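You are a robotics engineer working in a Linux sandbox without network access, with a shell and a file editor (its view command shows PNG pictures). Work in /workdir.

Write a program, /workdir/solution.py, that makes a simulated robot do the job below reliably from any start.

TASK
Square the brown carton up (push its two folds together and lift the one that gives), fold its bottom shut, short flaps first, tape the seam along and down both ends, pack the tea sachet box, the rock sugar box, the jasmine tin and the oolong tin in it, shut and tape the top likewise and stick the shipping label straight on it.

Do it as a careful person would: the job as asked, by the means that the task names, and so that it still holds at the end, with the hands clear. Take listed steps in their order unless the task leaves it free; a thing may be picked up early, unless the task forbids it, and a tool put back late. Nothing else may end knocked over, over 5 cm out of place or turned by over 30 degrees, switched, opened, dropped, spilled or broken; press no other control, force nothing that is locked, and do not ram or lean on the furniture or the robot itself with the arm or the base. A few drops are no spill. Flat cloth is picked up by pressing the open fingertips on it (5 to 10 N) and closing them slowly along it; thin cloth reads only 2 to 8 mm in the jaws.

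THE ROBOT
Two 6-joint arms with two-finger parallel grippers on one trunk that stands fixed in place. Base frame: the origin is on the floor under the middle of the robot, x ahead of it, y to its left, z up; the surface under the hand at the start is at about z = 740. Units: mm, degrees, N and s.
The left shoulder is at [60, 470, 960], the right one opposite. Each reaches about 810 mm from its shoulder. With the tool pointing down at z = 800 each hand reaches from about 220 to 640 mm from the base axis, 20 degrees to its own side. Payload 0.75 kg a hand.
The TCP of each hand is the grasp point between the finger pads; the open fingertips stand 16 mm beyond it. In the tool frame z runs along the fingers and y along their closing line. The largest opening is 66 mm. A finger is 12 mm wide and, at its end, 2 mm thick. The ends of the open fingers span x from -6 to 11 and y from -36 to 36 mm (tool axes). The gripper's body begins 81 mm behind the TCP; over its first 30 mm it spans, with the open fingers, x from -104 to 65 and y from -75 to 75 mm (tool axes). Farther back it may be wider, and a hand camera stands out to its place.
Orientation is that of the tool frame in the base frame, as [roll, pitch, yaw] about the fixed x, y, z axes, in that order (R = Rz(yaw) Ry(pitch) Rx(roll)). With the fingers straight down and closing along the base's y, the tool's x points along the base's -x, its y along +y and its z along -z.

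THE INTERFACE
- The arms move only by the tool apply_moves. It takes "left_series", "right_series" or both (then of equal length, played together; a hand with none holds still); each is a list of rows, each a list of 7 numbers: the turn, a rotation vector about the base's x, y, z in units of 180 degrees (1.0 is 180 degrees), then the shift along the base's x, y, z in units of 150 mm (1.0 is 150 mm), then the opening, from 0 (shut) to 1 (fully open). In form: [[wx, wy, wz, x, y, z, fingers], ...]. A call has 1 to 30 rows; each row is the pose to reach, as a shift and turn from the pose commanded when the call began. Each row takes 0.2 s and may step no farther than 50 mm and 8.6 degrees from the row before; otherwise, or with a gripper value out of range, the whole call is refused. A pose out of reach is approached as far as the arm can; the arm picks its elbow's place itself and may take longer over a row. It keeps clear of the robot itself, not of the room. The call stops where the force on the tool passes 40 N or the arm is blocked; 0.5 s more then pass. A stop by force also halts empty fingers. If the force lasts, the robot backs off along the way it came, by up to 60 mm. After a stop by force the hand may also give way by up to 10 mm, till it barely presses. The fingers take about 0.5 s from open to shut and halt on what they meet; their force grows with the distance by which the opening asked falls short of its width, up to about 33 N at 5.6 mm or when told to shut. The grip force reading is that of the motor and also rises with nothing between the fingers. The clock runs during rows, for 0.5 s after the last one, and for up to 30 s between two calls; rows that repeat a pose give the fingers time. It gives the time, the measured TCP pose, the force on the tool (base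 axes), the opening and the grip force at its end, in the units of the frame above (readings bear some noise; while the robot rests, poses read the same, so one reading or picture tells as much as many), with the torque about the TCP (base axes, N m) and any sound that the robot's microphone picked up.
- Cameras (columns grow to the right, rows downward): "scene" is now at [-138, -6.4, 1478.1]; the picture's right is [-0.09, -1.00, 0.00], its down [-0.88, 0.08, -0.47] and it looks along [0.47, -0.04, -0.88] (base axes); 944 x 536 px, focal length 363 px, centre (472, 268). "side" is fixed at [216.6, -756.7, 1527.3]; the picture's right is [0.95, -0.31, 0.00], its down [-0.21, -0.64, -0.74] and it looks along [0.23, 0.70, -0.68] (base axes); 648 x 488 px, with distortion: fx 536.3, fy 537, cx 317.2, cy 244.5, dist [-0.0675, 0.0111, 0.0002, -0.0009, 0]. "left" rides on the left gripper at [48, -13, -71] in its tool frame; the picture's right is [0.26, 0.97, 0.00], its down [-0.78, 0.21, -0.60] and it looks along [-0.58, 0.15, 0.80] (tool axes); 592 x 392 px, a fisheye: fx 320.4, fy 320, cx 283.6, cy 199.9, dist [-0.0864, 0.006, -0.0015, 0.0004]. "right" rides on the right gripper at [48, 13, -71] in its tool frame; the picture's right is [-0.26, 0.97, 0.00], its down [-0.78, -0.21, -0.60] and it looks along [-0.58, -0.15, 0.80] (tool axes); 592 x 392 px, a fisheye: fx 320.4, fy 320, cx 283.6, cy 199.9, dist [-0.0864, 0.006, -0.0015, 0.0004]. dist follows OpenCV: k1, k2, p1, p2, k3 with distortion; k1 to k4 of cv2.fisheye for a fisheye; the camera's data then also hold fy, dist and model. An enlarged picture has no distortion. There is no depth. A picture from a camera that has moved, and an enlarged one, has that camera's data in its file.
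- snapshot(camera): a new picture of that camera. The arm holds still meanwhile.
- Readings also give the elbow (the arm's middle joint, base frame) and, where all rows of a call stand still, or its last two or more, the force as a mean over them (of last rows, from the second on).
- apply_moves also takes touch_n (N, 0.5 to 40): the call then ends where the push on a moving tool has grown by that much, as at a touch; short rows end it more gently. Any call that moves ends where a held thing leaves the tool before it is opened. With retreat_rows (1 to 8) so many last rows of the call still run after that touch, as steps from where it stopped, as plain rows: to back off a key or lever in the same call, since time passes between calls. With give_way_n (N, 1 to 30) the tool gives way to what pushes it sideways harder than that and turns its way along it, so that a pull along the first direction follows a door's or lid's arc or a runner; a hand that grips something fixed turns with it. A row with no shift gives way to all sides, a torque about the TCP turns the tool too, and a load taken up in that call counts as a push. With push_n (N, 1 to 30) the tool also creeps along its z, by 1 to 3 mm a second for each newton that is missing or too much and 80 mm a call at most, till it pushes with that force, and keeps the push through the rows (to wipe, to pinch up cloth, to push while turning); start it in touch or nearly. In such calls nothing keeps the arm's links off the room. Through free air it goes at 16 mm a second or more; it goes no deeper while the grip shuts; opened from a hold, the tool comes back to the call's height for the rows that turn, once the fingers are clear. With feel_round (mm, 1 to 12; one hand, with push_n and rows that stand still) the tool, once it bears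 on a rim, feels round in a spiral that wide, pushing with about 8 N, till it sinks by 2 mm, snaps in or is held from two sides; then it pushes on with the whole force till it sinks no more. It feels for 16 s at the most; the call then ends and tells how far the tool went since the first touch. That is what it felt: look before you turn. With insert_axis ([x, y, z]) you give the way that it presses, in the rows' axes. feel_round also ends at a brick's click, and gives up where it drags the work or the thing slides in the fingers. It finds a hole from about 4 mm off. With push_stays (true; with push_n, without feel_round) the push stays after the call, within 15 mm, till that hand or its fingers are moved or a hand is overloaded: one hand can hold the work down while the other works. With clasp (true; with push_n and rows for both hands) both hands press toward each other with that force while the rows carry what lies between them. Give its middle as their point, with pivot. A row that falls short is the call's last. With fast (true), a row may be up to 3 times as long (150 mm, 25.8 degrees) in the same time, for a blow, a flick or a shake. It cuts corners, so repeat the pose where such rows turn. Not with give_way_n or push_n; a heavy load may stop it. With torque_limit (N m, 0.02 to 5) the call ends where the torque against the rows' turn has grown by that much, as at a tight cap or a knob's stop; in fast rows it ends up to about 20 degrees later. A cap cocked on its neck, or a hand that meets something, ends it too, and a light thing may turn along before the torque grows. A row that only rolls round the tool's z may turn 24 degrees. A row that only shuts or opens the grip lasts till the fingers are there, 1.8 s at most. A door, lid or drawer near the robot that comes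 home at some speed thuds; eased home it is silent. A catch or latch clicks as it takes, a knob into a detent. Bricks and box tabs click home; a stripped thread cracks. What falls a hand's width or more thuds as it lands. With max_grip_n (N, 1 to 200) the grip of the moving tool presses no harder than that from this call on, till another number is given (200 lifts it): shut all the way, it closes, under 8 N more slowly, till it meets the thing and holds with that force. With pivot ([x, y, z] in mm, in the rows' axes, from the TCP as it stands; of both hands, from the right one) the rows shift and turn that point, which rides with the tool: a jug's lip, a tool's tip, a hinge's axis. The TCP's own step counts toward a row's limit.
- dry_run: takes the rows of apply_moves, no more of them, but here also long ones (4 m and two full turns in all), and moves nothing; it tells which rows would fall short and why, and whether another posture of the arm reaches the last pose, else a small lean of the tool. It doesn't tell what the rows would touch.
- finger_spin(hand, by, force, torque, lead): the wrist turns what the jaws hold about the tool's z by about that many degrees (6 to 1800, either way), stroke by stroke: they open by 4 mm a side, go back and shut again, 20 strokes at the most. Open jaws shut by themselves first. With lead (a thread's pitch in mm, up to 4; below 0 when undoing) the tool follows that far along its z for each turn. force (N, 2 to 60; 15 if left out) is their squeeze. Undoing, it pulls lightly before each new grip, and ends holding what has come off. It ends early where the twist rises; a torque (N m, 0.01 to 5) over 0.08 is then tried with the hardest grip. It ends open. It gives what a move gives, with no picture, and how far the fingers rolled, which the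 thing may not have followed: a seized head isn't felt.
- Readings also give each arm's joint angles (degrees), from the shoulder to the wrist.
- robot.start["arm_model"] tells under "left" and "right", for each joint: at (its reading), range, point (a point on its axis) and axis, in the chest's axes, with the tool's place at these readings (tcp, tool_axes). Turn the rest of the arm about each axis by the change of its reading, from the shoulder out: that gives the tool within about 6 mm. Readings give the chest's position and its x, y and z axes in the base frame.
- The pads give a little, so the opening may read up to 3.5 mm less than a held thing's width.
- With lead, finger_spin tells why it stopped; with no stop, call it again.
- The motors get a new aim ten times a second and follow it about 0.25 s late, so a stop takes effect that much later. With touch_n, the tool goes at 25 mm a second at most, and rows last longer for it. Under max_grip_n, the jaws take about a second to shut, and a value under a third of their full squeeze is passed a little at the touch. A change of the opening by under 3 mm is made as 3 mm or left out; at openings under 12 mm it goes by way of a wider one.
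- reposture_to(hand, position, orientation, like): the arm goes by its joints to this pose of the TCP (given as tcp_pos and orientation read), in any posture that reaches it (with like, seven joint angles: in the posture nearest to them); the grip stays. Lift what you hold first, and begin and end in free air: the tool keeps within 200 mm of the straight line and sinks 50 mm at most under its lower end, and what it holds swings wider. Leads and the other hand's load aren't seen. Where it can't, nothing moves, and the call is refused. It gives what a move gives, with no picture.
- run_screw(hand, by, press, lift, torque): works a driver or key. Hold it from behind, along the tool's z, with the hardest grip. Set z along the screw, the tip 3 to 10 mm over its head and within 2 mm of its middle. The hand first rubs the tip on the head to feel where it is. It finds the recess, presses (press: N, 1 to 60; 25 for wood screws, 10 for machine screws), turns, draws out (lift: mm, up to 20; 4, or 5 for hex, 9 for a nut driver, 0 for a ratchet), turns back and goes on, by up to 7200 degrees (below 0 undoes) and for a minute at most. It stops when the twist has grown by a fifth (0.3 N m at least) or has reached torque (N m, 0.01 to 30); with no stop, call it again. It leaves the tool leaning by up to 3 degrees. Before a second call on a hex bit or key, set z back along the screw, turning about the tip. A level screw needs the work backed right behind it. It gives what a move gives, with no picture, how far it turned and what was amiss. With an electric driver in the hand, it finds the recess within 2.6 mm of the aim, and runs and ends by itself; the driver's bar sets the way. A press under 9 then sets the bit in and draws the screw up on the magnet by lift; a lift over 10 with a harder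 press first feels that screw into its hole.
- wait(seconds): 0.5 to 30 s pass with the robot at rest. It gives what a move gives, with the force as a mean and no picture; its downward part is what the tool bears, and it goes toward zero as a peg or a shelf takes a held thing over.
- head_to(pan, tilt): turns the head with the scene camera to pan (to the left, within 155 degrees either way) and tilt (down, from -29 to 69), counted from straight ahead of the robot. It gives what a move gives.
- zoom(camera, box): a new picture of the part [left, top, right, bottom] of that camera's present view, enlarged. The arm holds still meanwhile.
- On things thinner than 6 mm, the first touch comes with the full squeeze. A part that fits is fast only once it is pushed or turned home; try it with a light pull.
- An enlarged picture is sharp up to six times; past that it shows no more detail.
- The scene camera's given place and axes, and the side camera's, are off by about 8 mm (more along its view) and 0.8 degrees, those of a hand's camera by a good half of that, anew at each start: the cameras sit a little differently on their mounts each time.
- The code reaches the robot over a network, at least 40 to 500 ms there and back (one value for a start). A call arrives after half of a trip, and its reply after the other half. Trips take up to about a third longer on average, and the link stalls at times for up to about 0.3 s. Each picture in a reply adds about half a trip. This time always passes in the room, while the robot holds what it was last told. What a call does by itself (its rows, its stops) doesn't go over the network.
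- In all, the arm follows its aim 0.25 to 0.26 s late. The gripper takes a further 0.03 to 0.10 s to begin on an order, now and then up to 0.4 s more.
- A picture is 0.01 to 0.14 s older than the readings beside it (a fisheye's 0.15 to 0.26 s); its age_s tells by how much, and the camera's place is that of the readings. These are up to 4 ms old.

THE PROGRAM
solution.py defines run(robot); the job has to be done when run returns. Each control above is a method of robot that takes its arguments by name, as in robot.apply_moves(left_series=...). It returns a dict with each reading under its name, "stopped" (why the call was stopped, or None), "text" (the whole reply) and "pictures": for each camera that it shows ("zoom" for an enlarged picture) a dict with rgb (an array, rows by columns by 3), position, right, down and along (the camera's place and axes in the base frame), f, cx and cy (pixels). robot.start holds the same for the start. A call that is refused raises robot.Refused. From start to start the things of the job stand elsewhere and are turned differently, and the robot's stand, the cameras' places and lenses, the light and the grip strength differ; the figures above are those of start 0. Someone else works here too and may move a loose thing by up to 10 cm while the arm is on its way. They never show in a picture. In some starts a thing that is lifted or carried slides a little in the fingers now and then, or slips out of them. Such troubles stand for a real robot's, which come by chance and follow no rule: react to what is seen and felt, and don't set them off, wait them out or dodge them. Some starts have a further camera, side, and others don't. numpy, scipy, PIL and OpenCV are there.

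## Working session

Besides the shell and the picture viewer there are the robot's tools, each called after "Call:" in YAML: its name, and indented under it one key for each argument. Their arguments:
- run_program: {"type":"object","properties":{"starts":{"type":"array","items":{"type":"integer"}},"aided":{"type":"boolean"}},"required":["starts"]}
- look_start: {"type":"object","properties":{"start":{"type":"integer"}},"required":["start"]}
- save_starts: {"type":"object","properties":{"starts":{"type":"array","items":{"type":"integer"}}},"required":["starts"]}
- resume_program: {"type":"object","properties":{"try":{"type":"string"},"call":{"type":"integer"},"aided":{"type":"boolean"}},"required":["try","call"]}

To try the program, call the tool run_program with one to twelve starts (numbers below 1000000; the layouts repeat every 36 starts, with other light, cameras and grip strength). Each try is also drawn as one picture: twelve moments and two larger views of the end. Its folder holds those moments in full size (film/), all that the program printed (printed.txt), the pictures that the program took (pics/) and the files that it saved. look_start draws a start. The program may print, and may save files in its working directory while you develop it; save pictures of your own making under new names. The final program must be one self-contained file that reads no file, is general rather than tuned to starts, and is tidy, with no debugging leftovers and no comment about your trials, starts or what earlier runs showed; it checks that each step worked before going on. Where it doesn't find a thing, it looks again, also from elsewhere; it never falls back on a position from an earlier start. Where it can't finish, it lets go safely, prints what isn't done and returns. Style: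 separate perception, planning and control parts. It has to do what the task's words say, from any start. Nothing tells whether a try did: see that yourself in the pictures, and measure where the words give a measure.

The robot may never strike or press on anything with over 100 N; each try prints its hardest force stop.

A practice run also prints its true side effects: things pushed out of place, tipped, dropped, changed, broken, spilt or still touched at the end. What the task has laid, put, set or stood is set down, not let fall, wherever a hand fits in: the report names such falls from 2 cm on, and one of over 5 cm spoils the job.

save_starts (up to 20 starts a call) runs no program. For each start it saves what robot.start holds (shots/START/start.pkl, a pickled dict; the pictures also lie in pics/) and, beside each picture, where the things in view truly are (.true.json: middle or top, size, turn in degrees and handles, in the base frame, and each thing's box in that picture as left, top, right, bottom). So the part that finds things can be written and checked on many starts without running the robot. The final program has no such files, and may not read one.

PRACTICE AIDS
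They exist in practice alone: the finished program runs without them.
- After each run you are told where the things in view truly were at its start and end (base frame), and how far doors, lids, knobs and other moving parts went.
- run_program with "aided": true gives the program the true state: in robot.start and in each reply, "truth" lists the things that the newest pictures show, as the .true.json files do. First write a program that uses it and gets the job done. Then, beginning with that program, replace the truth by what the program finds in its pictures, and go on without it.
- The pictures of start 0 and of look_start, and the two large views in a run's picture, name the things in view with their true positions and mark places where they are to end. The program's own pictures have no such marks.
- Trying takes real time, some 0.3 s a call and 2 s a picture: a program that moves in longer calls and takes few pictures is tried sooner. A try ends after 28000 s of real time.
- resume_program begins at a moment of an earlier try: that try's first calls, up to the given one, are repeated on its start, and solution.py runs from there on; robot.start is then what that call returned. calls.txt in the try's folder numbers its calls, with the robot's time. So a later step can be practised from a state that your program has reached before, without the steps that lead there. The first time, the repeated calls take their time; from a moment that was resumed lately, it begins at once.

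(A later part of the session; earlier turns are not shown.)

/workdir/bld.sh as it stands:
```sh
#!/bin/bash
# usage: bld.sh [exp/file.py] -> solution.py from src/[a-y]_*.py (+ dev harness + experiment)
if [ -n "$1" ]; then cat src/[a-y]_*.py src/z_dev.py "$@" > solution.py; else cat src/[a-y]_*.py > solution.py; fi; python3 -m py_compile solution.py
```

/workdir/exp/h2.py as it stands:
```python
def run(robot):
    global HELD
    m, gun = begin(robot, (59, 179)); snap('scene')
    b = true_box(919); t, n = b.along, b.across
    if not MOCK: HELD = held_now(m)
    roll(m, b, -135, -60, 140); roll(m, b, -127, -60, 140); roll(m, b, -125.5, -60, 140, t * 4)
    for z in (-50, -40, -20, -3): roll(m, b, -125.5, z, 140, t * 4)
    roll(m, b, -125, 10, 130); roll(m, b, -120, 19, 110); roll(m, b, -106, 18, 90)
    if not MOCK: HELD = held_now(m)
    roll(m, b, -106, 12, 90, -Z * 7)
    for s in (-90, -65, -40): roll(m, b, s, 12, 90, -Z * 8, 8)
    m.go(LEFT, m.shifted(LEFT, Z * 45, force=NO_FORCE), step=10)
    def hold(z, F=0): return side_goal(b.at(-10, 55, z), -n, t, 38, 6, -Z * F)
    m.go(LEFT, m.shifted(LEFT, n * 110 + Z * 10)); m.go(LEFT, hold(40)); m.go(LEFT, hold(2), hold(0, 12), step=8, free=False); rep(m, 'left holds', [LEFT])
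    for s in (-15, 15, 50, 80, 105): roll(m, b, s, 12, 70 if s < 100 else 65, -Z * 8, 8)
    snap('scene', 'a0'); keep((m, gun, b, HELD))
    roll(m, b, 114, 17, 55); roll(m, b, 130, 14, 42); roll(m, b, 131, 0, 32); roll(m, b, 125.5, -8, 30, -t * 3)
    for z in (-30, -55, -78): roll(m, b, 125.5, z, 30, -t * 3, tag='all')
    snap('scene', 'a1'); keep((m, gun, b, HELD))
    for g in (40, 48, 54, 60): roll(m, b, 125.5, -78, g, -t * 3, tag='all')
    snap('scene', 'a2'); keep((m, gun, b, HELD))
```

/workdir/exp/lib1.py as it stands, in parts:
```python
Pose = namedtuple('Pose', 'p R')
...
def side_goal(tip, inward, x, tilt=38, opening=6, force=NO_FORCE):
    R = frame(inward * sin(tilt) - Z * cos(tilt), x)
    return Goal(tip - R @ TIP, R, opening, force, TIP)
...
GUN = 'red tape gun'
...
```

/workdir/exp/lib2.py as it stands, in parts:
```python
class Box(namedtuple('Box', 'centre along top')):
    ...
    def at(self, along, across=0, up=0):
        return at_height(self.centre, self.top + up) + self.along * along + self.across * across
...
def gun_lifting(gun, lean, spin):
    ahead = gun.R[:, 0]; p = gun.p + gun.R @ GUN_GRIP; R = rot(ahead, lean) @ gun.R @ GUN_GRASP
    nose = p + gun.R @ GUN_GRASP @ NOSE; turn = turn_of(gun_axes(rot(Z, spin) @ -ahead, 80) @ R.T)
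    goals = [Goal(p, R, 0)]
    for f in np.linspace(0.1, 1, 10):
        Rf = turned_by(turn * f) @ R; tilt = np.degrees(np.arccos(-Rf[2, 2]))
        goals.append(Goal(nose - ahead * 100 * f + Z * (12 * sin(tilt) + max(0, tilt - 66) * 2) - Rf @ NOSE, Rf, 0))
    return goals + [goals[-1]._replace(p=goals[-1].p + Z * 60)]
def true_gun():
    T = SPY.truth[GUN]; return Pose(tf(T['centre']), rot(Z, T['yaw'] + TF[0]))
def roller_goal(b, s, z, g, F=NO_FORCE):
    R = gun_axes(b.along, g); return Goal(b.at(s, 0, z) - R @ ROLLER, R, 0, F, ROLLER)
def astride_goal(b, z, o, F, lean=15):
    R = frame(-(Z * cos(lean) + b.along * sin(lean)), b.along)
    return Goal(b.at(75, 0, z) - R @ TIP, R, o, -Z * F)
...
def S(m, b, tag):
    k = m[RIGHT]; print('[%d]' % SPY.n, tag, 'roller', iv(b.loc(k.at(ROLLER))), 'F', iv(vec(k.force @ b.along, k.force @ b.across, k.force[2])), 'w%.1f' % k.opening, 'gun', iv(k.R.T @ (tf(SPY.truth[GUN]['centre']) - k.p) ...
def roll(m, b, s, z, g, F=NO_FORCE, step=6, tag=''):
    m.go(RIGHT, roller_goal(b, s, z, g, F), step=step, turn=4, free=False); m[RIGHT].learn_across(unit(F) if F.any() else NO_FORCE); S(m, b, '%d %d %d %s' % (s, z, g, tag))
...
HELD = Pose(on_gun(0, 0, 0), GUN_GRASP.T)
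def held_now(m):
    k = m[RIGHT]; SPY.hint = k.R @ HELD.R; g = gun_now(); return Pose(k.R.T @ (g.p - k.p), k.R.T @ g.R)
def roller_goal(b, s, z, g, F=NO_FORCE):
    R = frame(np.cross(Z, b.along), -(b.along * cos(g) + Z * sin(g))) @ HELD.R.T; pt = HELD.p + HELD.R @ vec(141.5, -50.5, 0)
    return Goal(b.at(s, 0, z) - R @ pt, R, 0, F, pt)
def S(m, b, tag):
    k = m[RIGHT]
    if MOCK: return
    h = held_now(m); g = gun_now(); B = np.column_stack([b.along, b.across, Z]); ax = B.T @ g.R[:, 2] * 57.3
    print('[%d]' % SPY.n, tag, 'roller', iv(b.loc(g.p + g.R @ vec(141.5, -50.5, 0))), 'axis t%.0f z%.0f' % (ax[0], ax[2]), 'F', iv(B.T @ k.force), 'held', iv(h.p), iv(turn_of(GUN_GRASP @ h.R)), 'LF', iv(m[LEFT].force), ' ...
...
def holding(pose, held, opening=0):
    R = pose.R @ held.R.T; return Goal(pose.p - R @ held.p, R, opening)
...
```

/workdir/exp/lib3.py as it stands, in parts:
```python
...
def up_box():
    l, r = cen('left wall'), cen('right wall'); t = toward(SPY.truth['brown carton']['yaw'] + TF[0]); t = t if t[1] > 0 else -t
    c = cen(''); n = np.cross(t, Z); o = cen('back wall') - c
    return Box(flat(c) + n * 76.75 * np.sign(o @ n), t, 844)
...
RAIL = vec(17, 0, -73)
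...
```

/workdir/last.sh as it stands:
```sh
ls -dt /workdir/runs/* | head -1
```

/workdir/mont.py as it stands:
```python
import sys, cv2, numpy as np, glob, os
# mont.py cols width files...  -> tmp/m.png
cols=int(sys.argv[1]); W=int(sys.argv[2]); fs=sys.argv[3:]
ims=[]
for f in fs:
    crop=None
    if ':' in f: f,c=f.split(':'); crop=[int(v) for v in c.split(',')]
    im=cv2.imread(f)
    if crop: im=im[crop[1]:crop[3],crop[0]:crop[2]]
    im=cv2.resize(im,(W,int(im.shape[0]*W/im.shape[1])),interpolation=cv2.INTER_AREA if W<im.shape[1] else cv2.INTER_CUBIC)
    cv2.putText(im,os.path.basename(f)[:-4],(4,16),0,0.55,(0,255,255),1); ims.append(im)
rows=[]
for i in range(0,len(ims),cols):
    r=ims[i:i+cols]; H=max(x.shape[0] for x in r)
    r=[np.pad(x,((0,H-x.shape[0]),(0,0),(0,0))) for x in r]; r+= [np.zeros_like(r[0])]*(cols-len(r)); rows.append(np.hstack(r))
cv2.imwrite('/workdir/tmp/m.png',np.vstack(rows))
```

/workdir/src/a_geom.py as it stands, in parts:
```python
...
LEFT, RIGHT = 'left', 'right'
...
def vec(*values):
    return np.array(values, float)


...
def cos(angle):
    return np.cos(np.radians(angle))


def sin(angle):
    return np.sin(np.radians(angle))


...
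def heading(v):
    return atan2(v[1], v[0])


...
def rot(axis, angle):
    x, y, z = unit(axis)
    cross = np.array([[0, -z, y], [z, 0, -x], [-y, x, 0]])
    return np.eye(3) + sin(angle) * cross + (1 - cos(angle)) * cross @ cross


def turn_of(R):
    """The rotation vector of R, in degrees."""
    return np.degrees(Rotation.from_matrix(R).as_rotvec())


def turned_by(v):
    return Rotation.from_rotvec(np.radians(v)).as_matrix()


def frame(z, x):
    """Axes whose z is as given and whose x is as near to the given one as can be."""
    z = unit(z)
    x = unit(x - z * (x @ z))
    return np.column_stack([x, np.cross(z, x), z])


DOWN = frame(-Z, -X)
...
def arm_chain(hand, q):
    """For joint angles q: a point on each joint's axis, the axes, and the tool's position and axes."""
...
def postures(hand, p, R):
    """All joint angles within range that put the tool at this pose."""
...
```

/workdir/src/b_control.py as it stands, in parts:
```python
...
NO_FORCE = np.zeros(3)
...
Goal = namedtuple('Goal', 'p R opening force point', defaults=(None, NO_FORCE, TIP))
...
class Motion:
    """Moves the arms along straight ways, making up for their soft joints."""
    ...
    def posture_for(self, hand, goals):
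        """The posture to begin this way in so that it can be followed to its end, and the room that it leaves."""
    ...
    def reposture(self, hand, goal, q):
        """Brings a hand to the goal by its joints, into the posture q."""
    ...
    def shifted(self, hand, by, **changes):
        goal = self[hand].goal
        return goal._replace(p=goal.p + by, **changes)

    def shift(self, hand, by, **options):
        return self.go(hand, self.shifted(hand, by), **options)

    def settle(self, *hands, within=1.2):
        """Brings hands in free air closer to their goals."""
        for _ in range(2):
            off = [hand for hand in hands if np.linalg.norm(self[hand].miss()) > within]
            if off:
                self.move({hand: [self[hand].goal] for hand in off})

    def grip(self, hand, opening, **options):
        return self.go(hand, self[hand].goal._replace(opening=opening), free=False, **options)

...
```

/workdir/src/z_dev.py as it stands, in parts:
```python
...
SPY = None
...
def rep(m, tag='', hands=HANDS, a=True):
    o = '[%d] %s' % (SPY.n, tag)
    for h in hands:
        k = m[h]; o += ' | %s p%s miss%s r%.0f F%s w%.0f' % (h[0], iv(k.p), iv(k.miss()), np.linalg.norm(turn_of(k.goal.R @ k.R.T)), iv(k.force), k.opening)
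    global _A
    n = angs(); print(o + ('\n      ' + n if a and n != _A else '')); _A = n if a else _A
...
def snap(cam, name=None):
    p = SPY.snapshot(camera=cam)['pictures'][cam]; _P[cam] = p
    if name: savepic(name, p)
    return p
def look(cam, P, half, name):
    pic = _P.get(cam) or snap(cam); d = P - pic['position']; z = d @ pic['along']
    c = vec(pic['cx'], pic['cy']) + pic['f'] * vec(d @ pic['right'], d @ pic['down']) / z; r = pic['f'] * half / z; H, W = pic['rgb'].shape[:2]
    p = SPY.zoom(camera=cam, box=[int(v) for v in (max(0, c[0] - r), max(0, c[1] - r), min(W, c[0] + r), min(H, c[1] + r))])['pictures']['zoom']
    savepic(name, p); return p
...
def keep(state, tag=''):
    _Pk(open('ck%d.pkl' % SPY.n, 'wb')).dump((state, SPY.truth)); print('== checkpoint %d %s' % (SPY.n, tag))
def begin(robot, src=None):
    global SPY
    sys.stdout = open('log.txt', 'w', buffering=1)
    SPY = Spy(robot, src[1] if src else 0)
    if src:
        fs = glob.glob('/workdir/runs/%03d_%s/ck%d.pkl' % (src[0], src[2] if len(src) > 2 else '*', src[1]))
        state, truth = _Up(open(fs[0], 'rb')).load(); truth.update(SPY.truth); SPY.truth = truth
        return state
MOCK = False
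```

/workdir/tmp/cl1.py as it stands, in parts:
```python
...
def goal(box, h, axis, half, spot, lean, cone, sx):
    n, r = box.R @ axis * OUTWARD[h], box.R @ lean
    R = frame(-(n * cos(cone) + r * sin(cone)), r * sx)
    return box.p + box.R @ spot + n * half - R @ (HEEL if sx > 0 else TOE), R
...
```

View /workdir/tmp/m.png

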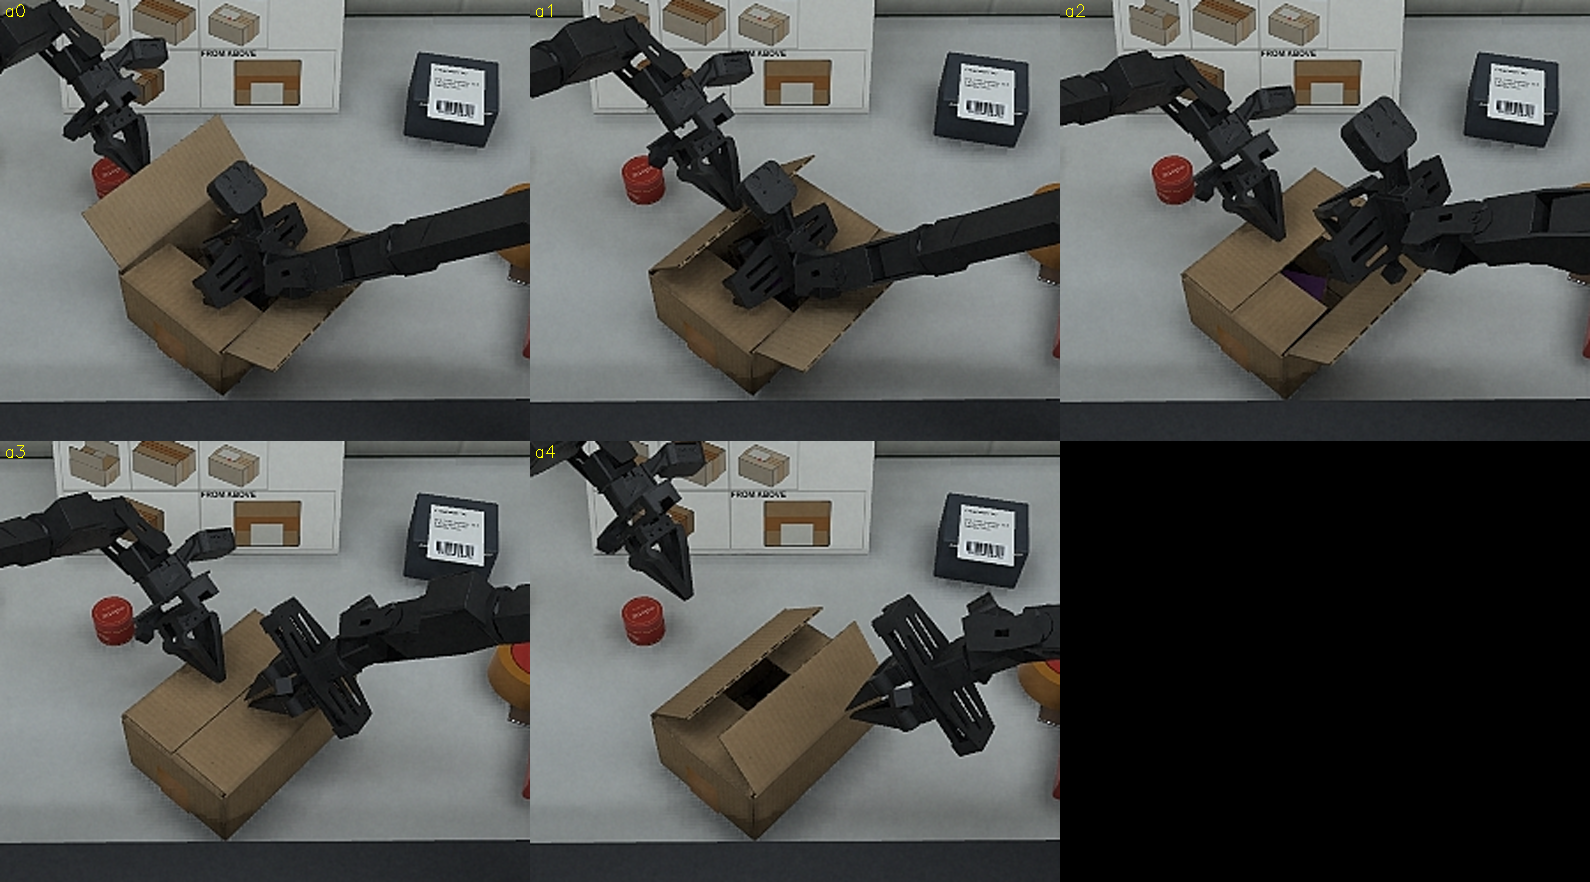

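```bash
cd /workdir
cat >> exp/lib3.py <<'E'
def gun_raising(gun, lean, spin, drag=100):
    ahead = gun.R[:, 0]; nose_at = vec(141.5, -50.5, -29); R = rot(ahead, lean) @ gun.R; nose = gun.p + gun.R @ nose_at
    up = rot(Z, spin) @ ahead; turn = turn_of(frame(np.cross(up, Z), up * cos(80) - Z * sin(80)) @ R.T); poses = []
    for f in np.linspace(0, 1, 11):
        Rf = turned_by(turn * f) @ R; tilt = np.degrees(np.arccos(Rf[2, 2]))
        poses.append(Pose(nose - ahead * drag * f + Z * (12 * sin(tilt) + max(0, tilt - 66) * 2) - Rf @ nose_at, Rf))
    return poses + [poses[-1]._replace(p=poses[-1].p + Z * 60)]
def jmove(m, h, goal):
    q = min(postures(h, goal.p, goal.R), key=lambda q: q[4] * m[h].plan_q[4] < 0)
    n = int(np.abs(q - m[h].plan_q) @ vec(.35, .35, .3, .15, .2, .18)) + 1
    return m.go(h, *[Goal(*arm_chain(h, s)[2:], goal.opening, point=goal.point) for s in np.linspace(m[h].plan_q, q, n + 1)[1:]], step=40, turn=7.5)
E
cat > exp/i5.py <<'E'
def run(robot):
    global HELD
    m, b = begin(robot, (74, 445))
    m.go(RIGHT, m.shifted(RIGHT, Z * 60 - Y * 130)); m.shift(LEFT, Z * 50); snap('scene'); rep(m, 'off')
    b = up_box()._replace(top=846); t, n = b.along, b.across; gun = true_gun() if not MOCK else Pose(vec(412, -385, 769), rot(Z, -22)); print(b, gun.p, heading(gun.R[:, 0]))
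    m.go(LEFT, astride_goal(b, 110, 66, 0), astride_goal(b, 75, 66, 0)); m.settle(LEFT); m.go(LEFT, astride_goal(b, 62, 66, 0))
    for a in ((45, 66, 0), (32, 64, 5), (15, 56, 12), (0, 52, 12)): m.go(LEFT, astride_goal(b, *a), step=8, free=False)
    rep(m, 'astride', [LEFT])
    lift = gun_lifting(gun, 10, -45); over = lift[0]._replace(p=lift[0].p + Z * 220, opening=50)
    q, room = m.posture_for(RIGHT, [over] + lift + [roller_goal(b, -170, 80, 110), roller_goal(b, -150, -55, 140)]); print(q, room)
    m.reposture(RIGHT, over, q); m.go(RIGHT, over._replace(p=over.p - Z * 30)); g0 = lift[0]._replace(opening=50)
    m.go(RIGHT, g0._replace(p=g0.p - g0.R[:, 2] * 50)); m.settle(RIGHT); m.go(RIGHT, g0, step=10); m.settle(RIGHT)
    m.go(RIGHT, g0._replace(opening=25), lift[0], lift[0], free=False, max_grip_n=200); snap('scene'); S(m, b, 'shut')
    m.go(RIGHT, *lift[1:], step=15, free=False); snap('scene'); S(m, b, 'up')
    if not MOCK: b = up_box()._replace(top=846); t, n = b.along, b.across; HELD = held_now(m)
    m.go(RIGHT, roller_goal(b, -170, 80, 110), roller_goal(b, -150, -55, 140)); m.settle(RIGHT); snap('scene', 'a0'); snap('right', 'r0'); S(m, b, 'pre')
    if not MOCK: HELD = held_now(m)
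    roll(m, b, -135, -60, 140); roll(m, b, -127, -60, 140); roll(m, b, -125.5, -60, 140, t * 6)
    for z in (-40, -20, -3): roll(m, b, -125.5, z, 140, t * 6)
    roll(m, b, -125, 10, 130); roll(m, b, -120, 19, 110); roll(m, b, -106, 18, 90)
    if not MOCK: HELD = held_now(m)
    roll(m, b, -106, 12, 90, -Z * 7)
    for s in (-75, -40): roll(m, b, s, 12, 90, -Z * 8, 8)
    m.go(LEFT, m.shifted(LEFT, Z * 45, force=NO_FORCE), step=10)
    def hold(z, F=0): return side_goal(b.at(-10, 55, z), -n, t, 38, 6, -Z * F)
    m.go(LEFT, m.shifted(LEFT, n * 110 + Z * 10)); m.go(LEFT, hold(40)); m.go(LEFT, hold(2), hold(0, 12), step=8, free=False); rep(m, 'left holds', [LEFT])
    for s in (-15, 30, 70, 100): roll(m, b, s, 12, 70 if s < 100 else 65, -Z * 8, 8)
    def go(s, z, g, F=NO_FORCE):
        m.go(RIGHT, roller_goal(b, s, z, g, F), step=6, turn=3, free=False); S(m, b, (s, z, g)); return 'snap' in SPY.last.get('text', '')
    roll(m, b, 116, 14, 50); roll(m, b, 128, 10, 35); roll(m, b, 129, 0, 18); roll(m, b, 125.5, -3, 18, -t * 6)
    for z, g in ((-20, 20), (-40, 27), (-55, 33)): go(125.5, z, g, -t * 6)
    snap('scene', 'a1')
    for g in (50, 56, 62):
        if go(125.5, -55, g, -t * 5): break
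    go(150, -45, 50); m.go(RIGHT, roller_goal(b, 170, 60, 65)); m.go(RIGHT, roller_goal(b, 100, 120, 70)); S(m, b, 'away')
    m.go(LEFT, m.shifted(LEFT, Z * 60, force=NO_FORCE), step=10); m.shift(LEFT, Y * 150); keep((m, b, gun, HELD))
    if not MOCK: HELD = held_now(m)
    P = [holding(p, HELD) for p in gun_raising(gun, 10, -45, 0)][::-1]
    jmove(m, RIGHT, P[0]); m.settle(RIGHT); snap('scene'); S(m, b, 'over')
    for k in (1, 4, 8): m.go(RIGHT, *P[k:k + (3 if k == 1 else 4)], step=15, free=False); S(m, b, 'down')
    g = m[RIGHT].goal._replace(opening=50); m.go(RIGHT, g._replace(opening=30), g, g, g._replace(p=g.p + Z * 220), step=20)
    home = Goal(vec(330, -300, 1050), DOWN, 66); m.reposture(RIGHT, home, [q for q in postures(RIGHT, home.p, home.R) if q[4] > 0][0]); m.grip(RIGHT, 66)
    snap('scene', 'a2'); print(SPY.truth[GUN]); look('scene', b.at(0, 0, -30), 160, 'a3'); keep(m)
E
./bld.sh exp/lib1.py exp/lib2.py exp/lib3.py exp/i5.py && OMP_NUM_THREADS=1 python3 mock.py 31 2>&1 | sed 's/array//g' | tail -12 | cut -c1-150
```

```text
Box(centre=([347.8,  -5.9,   0. ]), along=([-0.7,  0.7, -0. ]), top=846) [ 412. -385.  769.] -22.0
[  11.3  -11.3  117.6 -171.   -68.4   30.4] 1.977470563964971
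== checkpoint 502 
{'name': 'red tape gun', 'centre': [410.0, -392.0, 769.0], 'size': [307.0, 125.0, 58.0], 'yaw': -23.0, 'tilt': 0, 'foot_top_z': [740.0, 798.0], 'handl
== checkpoint 515 
mock ok: calls 70 rows 462
```

Call:
resume_program:
  try: "074_start31"
  call: 445
  aided: true

```text
start 31: the program crashed; ended at 1026 s after 70 calls; force stops 0; side effects: parcel gun is still touched; parcel gun does not stay where it was left; picture: runs/075_start31/film.png
truly, at the start (base frame, mm): brown carton middle [386.0, -51.0, 742.0], turned -97.0 degrees; tea sachet box middle [402.0, 186.0, 761.0], turned 145.0 degrees; brown carton inside top [342.0, -46.0, 818.0], turned -97.0 degrees; rock sugar box middle [474.0, 331.0, 758.0], turned 97.0 degrees; jasmine tin middle [388.0, 337.0, 761.0], turned 116.0 degrees; oolong tin middle [539.0, 159.0, 761.0], turned 124.0 degrees; shipping label middle [653.0, -323.0, 815.0], turned -103.0 degrees; brown carton back bottom flap middle [280.0, -189.0, 751.0], turned to 0.0 degrees (shut 90.0, open 0.0); brown carton back wall middle [368.0, -200.0, 751.0], turned to 178.0 degrees (shut 90.0, open 0.0); brown carton front bottom flap middle [298.0, -40.0, 742.0], turned to 0.0 degrees (shut 90.0, open 0.0); brown carton left bottom flap middle [306.0, -6.0, 748.0], turned to 0.0 degrees (shut 90.0, open 0.0); brown carton left wall middle [390.0, -16.0, 748.0], turned to 2.0 degrees (shut 90.0, open 0.0); brown carton back top flap middle [456.0, -211.0, 751.0], turned to 0.0 degrees (shut 90.0, open 0.0); brown carton front top flap middle [474.0, -62.0, 742.0], turned to 0.0 degrees (shut 90.0, open 0.0); brown carton left top flap middle [475.0, -26.0, 748.0], turned to 0.0 degrees (shut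 90.0, open 0.0); red tape gun middle [429.0, -392.0, 769.0], turned -9.0 degrees
truly, at the end (base frame, mm): brown carton middle [403.0, 47.0, 792.0], turned -43.0 degrees; tea sachet box middle [308.0, 0.0, 768.0], turned -15.0 degrees; rock sugar box middle [573.0, 390.0, 758.0], turned 178.0 degrees; jasmine tin middle [453.0, 513.0, 761.0], turned 179.0 degrees; oolong tin middle [539.0, 159.0, 761.0], turned 124.0 degrees; shipping label middle [653.0, -323.0, 815.0], turned -103.0 degrees; red tape gun middle [468.0, -402.0, 858.0], turned -51.0 degrees; brown carton front top flap middle [376.0, 19.0, 843.0], turned to 90.3 degrees (shut 90.0, open 0.0); brown carton left top flap middle [299.0, 41.0, 839.0], turned to 90.0 degrees (shut 90.0, open 0.0); brown carton left wall middle [270.0, 66.0, 792.0], turned to 88.2 degrees (shut 90.0, open 0.0); brown carton back top flap middle [327.0, -40.0, 843.0], turned to 90.0 degrees (shut 90.0, open 0.0); brown carton right top flap middle [405.0, -62.0, 839.0], turned to 90.0 degrees (shut 90.0, open 0.0); label feeder middle [679.0, -329.0, 777.0], turned -103.0 degrees; brown carton right wall middle [433.0, -87.0, 792.0], turned to 88.2 degrees (shut 90.0, open 0.0); brown carton back wall middle [301.0, -68.0, 792.0], turned to 91.8 degrees (shut 90.0, open 0.0); brown carton right bottom flap middle [405.0, -62.0, 745.0], turned to 89.7 degrees (shut 90.0, open 0.0)
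truly, parts that move: brown carton back bottom flap turns from 90 (shut) to 0 (open) degrees: 0 at the start, 0 to 89.8 on the way, 89.8 at the end; brown carton back wall turns from 90 (shut) to 0 (open) degrees: 178 at the start, 91.7 to 178 on the way, 91.8 at the end; brown carton front bottom flap turns from 90 (shut) to 0 (open) degrees: 0 at the start, 0 to 90 on the way, 90 at the end; brown carton left bottom flap turns from 90 (shut) to 0 (open) degrees: 0 at the start, 0 to 89.7 on the way, 89.7 at the end; brown carton left wall turns from 90 (shut) to 0 (open) degrees: 2 at the start, 2 to 88.3 on the way, 88.2 at the end; brown carton back top flap turns from 90 (shut) to 0 (open) degrees: 0 at the start, -48.4 to 90.3 on the way, 90 at the end; brown carton front top flap turns from 90 (shut) to 0 (open) degrees: 0 at the start, -47.2 to 90.3 on the way, 90.3 at the end; brown carton left top flap turns from 90 (shut) to 0 (open) degrees: 0 at the start, -1.4 to 117.1 on the way, 90 at the end
Traceback (most recent call last):
  File "solution.py", line 937, in run
    for k in (1, 4, 8): m.go(RIGHT, *P[k:k + (3 if k == 1 else 4)], step=15, free=False); S(m, b, 'down')
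                        ~~~~^^^^^^^^^^^^^^^^^^^^^^^^^^^^^^^^^^^^^^^^^^^^^^^^^^^^^^^^^^^^
  File "solution.py", line 393, in go
    return self.move({hand: list(goals)}, **options)
           ~~~~~~~~~^^^^^^^^^^^^^^^^^^^^^^^^^^^^^^^^
  File "solution.py", line 314, in move
    plans = {hand: self[hand].plan(goals) for hand, goals in self.cut(ways, step, turn).items()}
                                                             ~~~~~~~~^^^^^^^^^^^^^^^^^^
  File "solution.py", line 297, in cut
    raise Unreachable(f'the {list(ways)[stuck[0]]} arm cannot reach {np.round(b.p)}')
<run_path>.Unreachable: the right arm cannot reach [ 350. -385.  774.]
```

```bash
cd /workdir; d=$(./last.sh); cat $d/log.txt | cut -c1-170 | sed 's/.BF:[0-9]* //g; s/.W:[0-9]* //g' | grep -v "heard: rip"; grep -c rip $d/log.txt; python3 mont.py 3 530 $d/a0.png:340,100,740,400 $d/a1.png:340,100,740,400 $d/a2.png:340,100,740,400 $d/a3.png $d/r0.png
```

```text
[448] off | l p(438,90,981) miss(-1,1,-3) r1 F(1,0,-2) w6 | r p(272,-227,988) miss(2,1,1) r0 F(3,2,-1) w7
      BTF:43 FTF:51 LTF:88 RTF:88 (404,43,793) y-44 t90
Box(centre=array([347.8,  -5.9,   0. ]), along=array([-0.7,  0.7, -0. ]), top=846) [ 411.8 -385.   769. ] -22.3
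[456] astride | l p(288,50,863) miss(2,-2,-1) r1 F(-4,7,31) w52
      BTF:90 FTF:90 LTF:90 RTF:90 (404,43,793) y-44 t90
[  11.4  -11.4  117.7 -171.1  -68.3   30.8] 1.9399818617952747
[463] shut roller (-457,-232,-76) axis t-0 z57 F (2,-2,2) held (52,-17,-3) (-7,-0,-1) LF (-2,5,26)  
[466] up roller (-348,-297,5) axis t17 z1 F (-1,0,-9) held (56,-17,-4) (-7,1,-0) LF (-2,4,26)  
[471] pre roller (-153,4,-54) axis t1 z-0 F (-2,2,-7) held (55,-19,-3) (-6,2,-0) LF (-2,5,26)  
[472] -135 -60 140  roller (-135,1,-59) axis t0 z-0 F (-2,3,-6) held (55,-20,-3) (-6,2,0) LF (-1,4,25)  
[473] -127 -60 140  roller (-128,-0,-62) axis t-0 z0 F (-2,4,-7) held (55,-20,-3) (-6,2,-0) LF (-2,5,25)  
[474] -125 -60 140  roller (-128,15,-73) axis t4 z-1 F (-8,2,-7) held (55,-21,0) (-4,6,3) LF (-4,6,27)  
[475] -125 -40 140  roller (-129,21,-61) axis t7 z0 F (-7,2,-8) held (55,-22,1) (-1,9,4) LF (-2,6,26)  
[476] -125 -20 140  roller (-129,28,-39) axis t8 z-0 F (-6,2,-8) held (56,-23,3) (-1,9,4) LF (-3,5,25)  
[477] -125 -3 140  roller (-129,29,-23) axis t9 z-0 F (-4,1,-7) held (55,-23,3) (-0,10,4) LF (-3,6,25)  
[478] -125 10 130  roller (-137,36,5) axis t9 z-2 F (-2,4,-8) held (55,-23,3) (-0,10,5) LF (-1,5,25)  
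[479] -120 19 110  roller (-130,31,14) axis t7 z-5 F (-2,4,-7) held (57,-21,4) (-1,10,3) LF (-2,5,24)  
[480] -106 18 90  roller (-111,32,16) axis t4 z-7 F (0,4,-5) held (58,-19,5) (-1,10,1) LF (-2,5,25)  
   !! [481] heard: snap, rip
[481] -106 12 90  roller (-98,-4,10) axis t-2 z1 F (-0,1,2) held (59,-18,6) (-3,10,-0) LF (-2,2,22)  
[482] -75 12 90  roller (-73,-3,10) axis t-2 z1 F (-2,1,4) held (59,-18,5) (-3,10,-0) LF (-2,4,24)  
[483] -40 12 90  roller (-34,5,11) axis t0 z1 F (-2,-3,6) held (58,-18,6) (-1,10,-1) LF (-1,4,24)  
[487] left holds | l p(401,35,860) miss(-2,-0,-1) r1 F(2,-0,19) w5
      BTF:90 FTF:90 LTF:90 RTF:90 (404,43,792) y-44 t90
[488] -15 12 70  roller (-16,4,10) axis t0 z1 F (-2,-2,6) held (58,-17,6) (-0,10,-1) LF (2,1,22)  
[489] 30 12 70  roller (34,5,10) axis t0 z1 F (-2,-3,6) held (57,-17,7) (-1,10,-0) LF (0,1,23)  
[490] 70 12 70  roller (72,6,10) axis t0 z1 F (-4,-3,6) held (58,-18,7) (-1,10,0) LF (2,2,22)  
[491] 100 12 65  roller (105,8,11) axis t1 z0 F (-4,-2,4) held (56,-18,8) (0,10,-0) LF (0,2,23)  
[492] 116 14 50  roller (134,8,12) axis t-0 z0 F (-4,-4,-4) held (57,-17,8) (-1,10,-1) LF (0,1,22)  
[493] 128 10 35  roller (135,7,4) axis t0 z-0 F (-4,-4,-3) held (57,-17,9) (-0,10,-1) LF (1,2,21)  
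[494] 129 0 18  roller (130,7,-2) axis t0 z-0 F (-6,-4,-3) held (56,-18,8) (-0,10,-0) LF (0,2,21)  
[495] 125 -3 18  roller (125,5,-11) axis t1 z0 F (10,5,-6) held (57,-17,8) (-1,9,-2) LF (1,1,21)  
[496] (125.5, -20, 20) roller (123,6,-14) axis t0 z-1 F (9,1,1) held (57,-17,8) (-0,9,-1) LF (1,1,20)  
[497] (125.5, -40, 27) roller (125,5,-45) axis t1 z0 F (9,5,-6) held (57,-17,8) (-0,9,-1) LF (0,2,22)  
   !! [498] heard: snap, rip
[498] (125.5, -55, 33) roller (126,5,-60) axis t1 z0 F (10,4,-6) held (57,-16,7) (-0,9,-1) LF (0,2,21)  
   !! [500] heard: snap
[500] (125.5, -55, 50) roller (127,5,-60) axis t1 z0 F (8,4,-6) held (57,-16,8) (-0,10,-2) LF (-0,2,21)  
[501] (150, -45, 50) roller (158,3,-47) axis t0 z-0 F (-4,-4,-3) held (58,-16,8) (-1,10,-2) LF (-0,3,21)  
[503] away roller (109,7,119) axis t1 z-1 F (1,4,-4) held (57,-17,8) (0,10,-2) LF (0,2,22)  
== checkpoint 505 
[513] over roller (-439,-273,13) axis t25 z3 F (-1,-1,-1) held (60,-15,-3) (2,7,-1) LF (1,-0,-1)  
[514] down roller (-448,-276,-61) axis t8 z14 F (3,-2,-4) held (60,-14,-2) (-0,7,-1) LF (2,-1,-1)  
[515] down roller (-464,-251,-77) axis t-14 z39 F (-1,-1,-2) held (59,-15,5) (-1,11,-1) LF (1,-1,-1)  
11[ WARN:0@0.063] global loadsave.cpp:275 findDecoder imread_('/workdir/runs/075_start31/a2.png'): can't open/read file: check file path/integrity
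Traceback (most recent call last):
  File "/workdir/mont.py", line 9, in <module>
    if crop: im=im[crop[1]:crop[3],crop[0]:crop[2]]
                ~~^^^^^^^^^^^^^^^^^^^^^^^^^^^^^^^^^
TypeError: 'NoneType' object is not subscriptable
```

View /workdir/tmp/m.png

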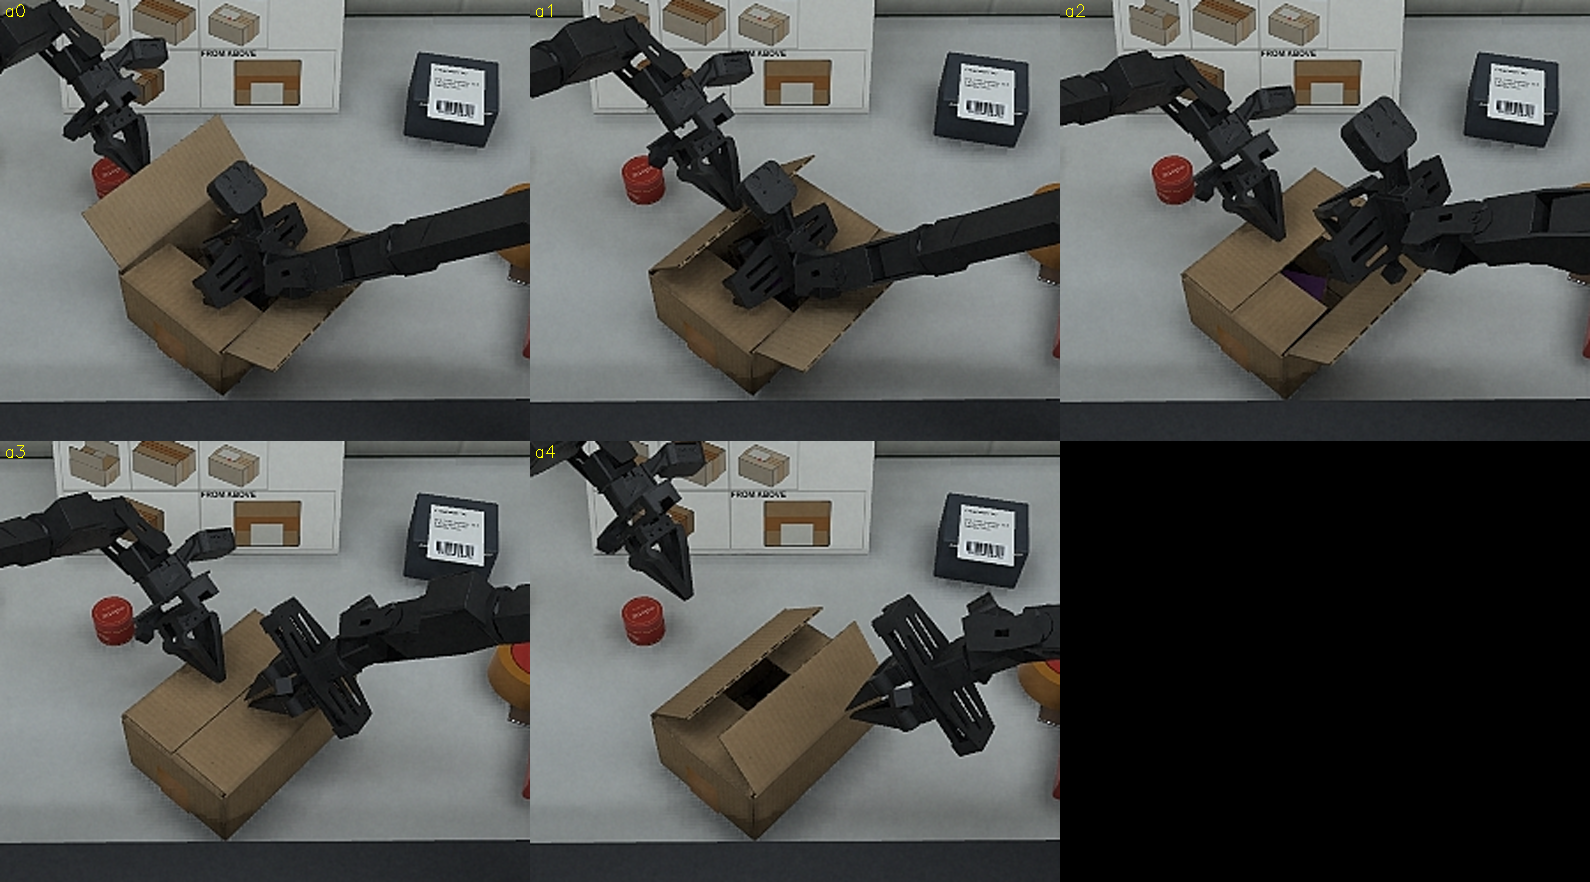

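```bash
cd /workdir; sed -i 's/    im=cv2.imread(f)/    im=cv2.imread(f) if os.path.exists(f) else np.zeros((536,944,3),np.uint8)/' mont.py; d=$(./last.sh); grep -n "heard" $d/log.txt; l=$(ls $d/pics/*scene.png | tail -1); python3 mont.py 3 530 $d/a0.png:340,100,740,400 $d/a1.png:340,100,740,400 $l:360,180,580,380 $d/r0.png $d/film.png:0,700,800,1300 $d/film.png:800,700,1600,1300; python3 -c "
import cv2;print(cv2.imread('$d/film.png').shape)"
```

```text
12:   !! [474] heard: rip
20:   !! [481] heard: snap, rip
22:   !! [482] heard: rip
24:   !! [483] heard: rip, rip
28:   !! [488] heard: rip
30:   !! [489] heard: rip
32:   !! [490] heard: rip
34:   !! [491] heard: rip
39:   !! [495] heard: rip
42:   !! [497] heard: rip
44:   !! [498] heard: snap, rip
46:   !! [500] heard: snap
(1000, 1280, 3)
```

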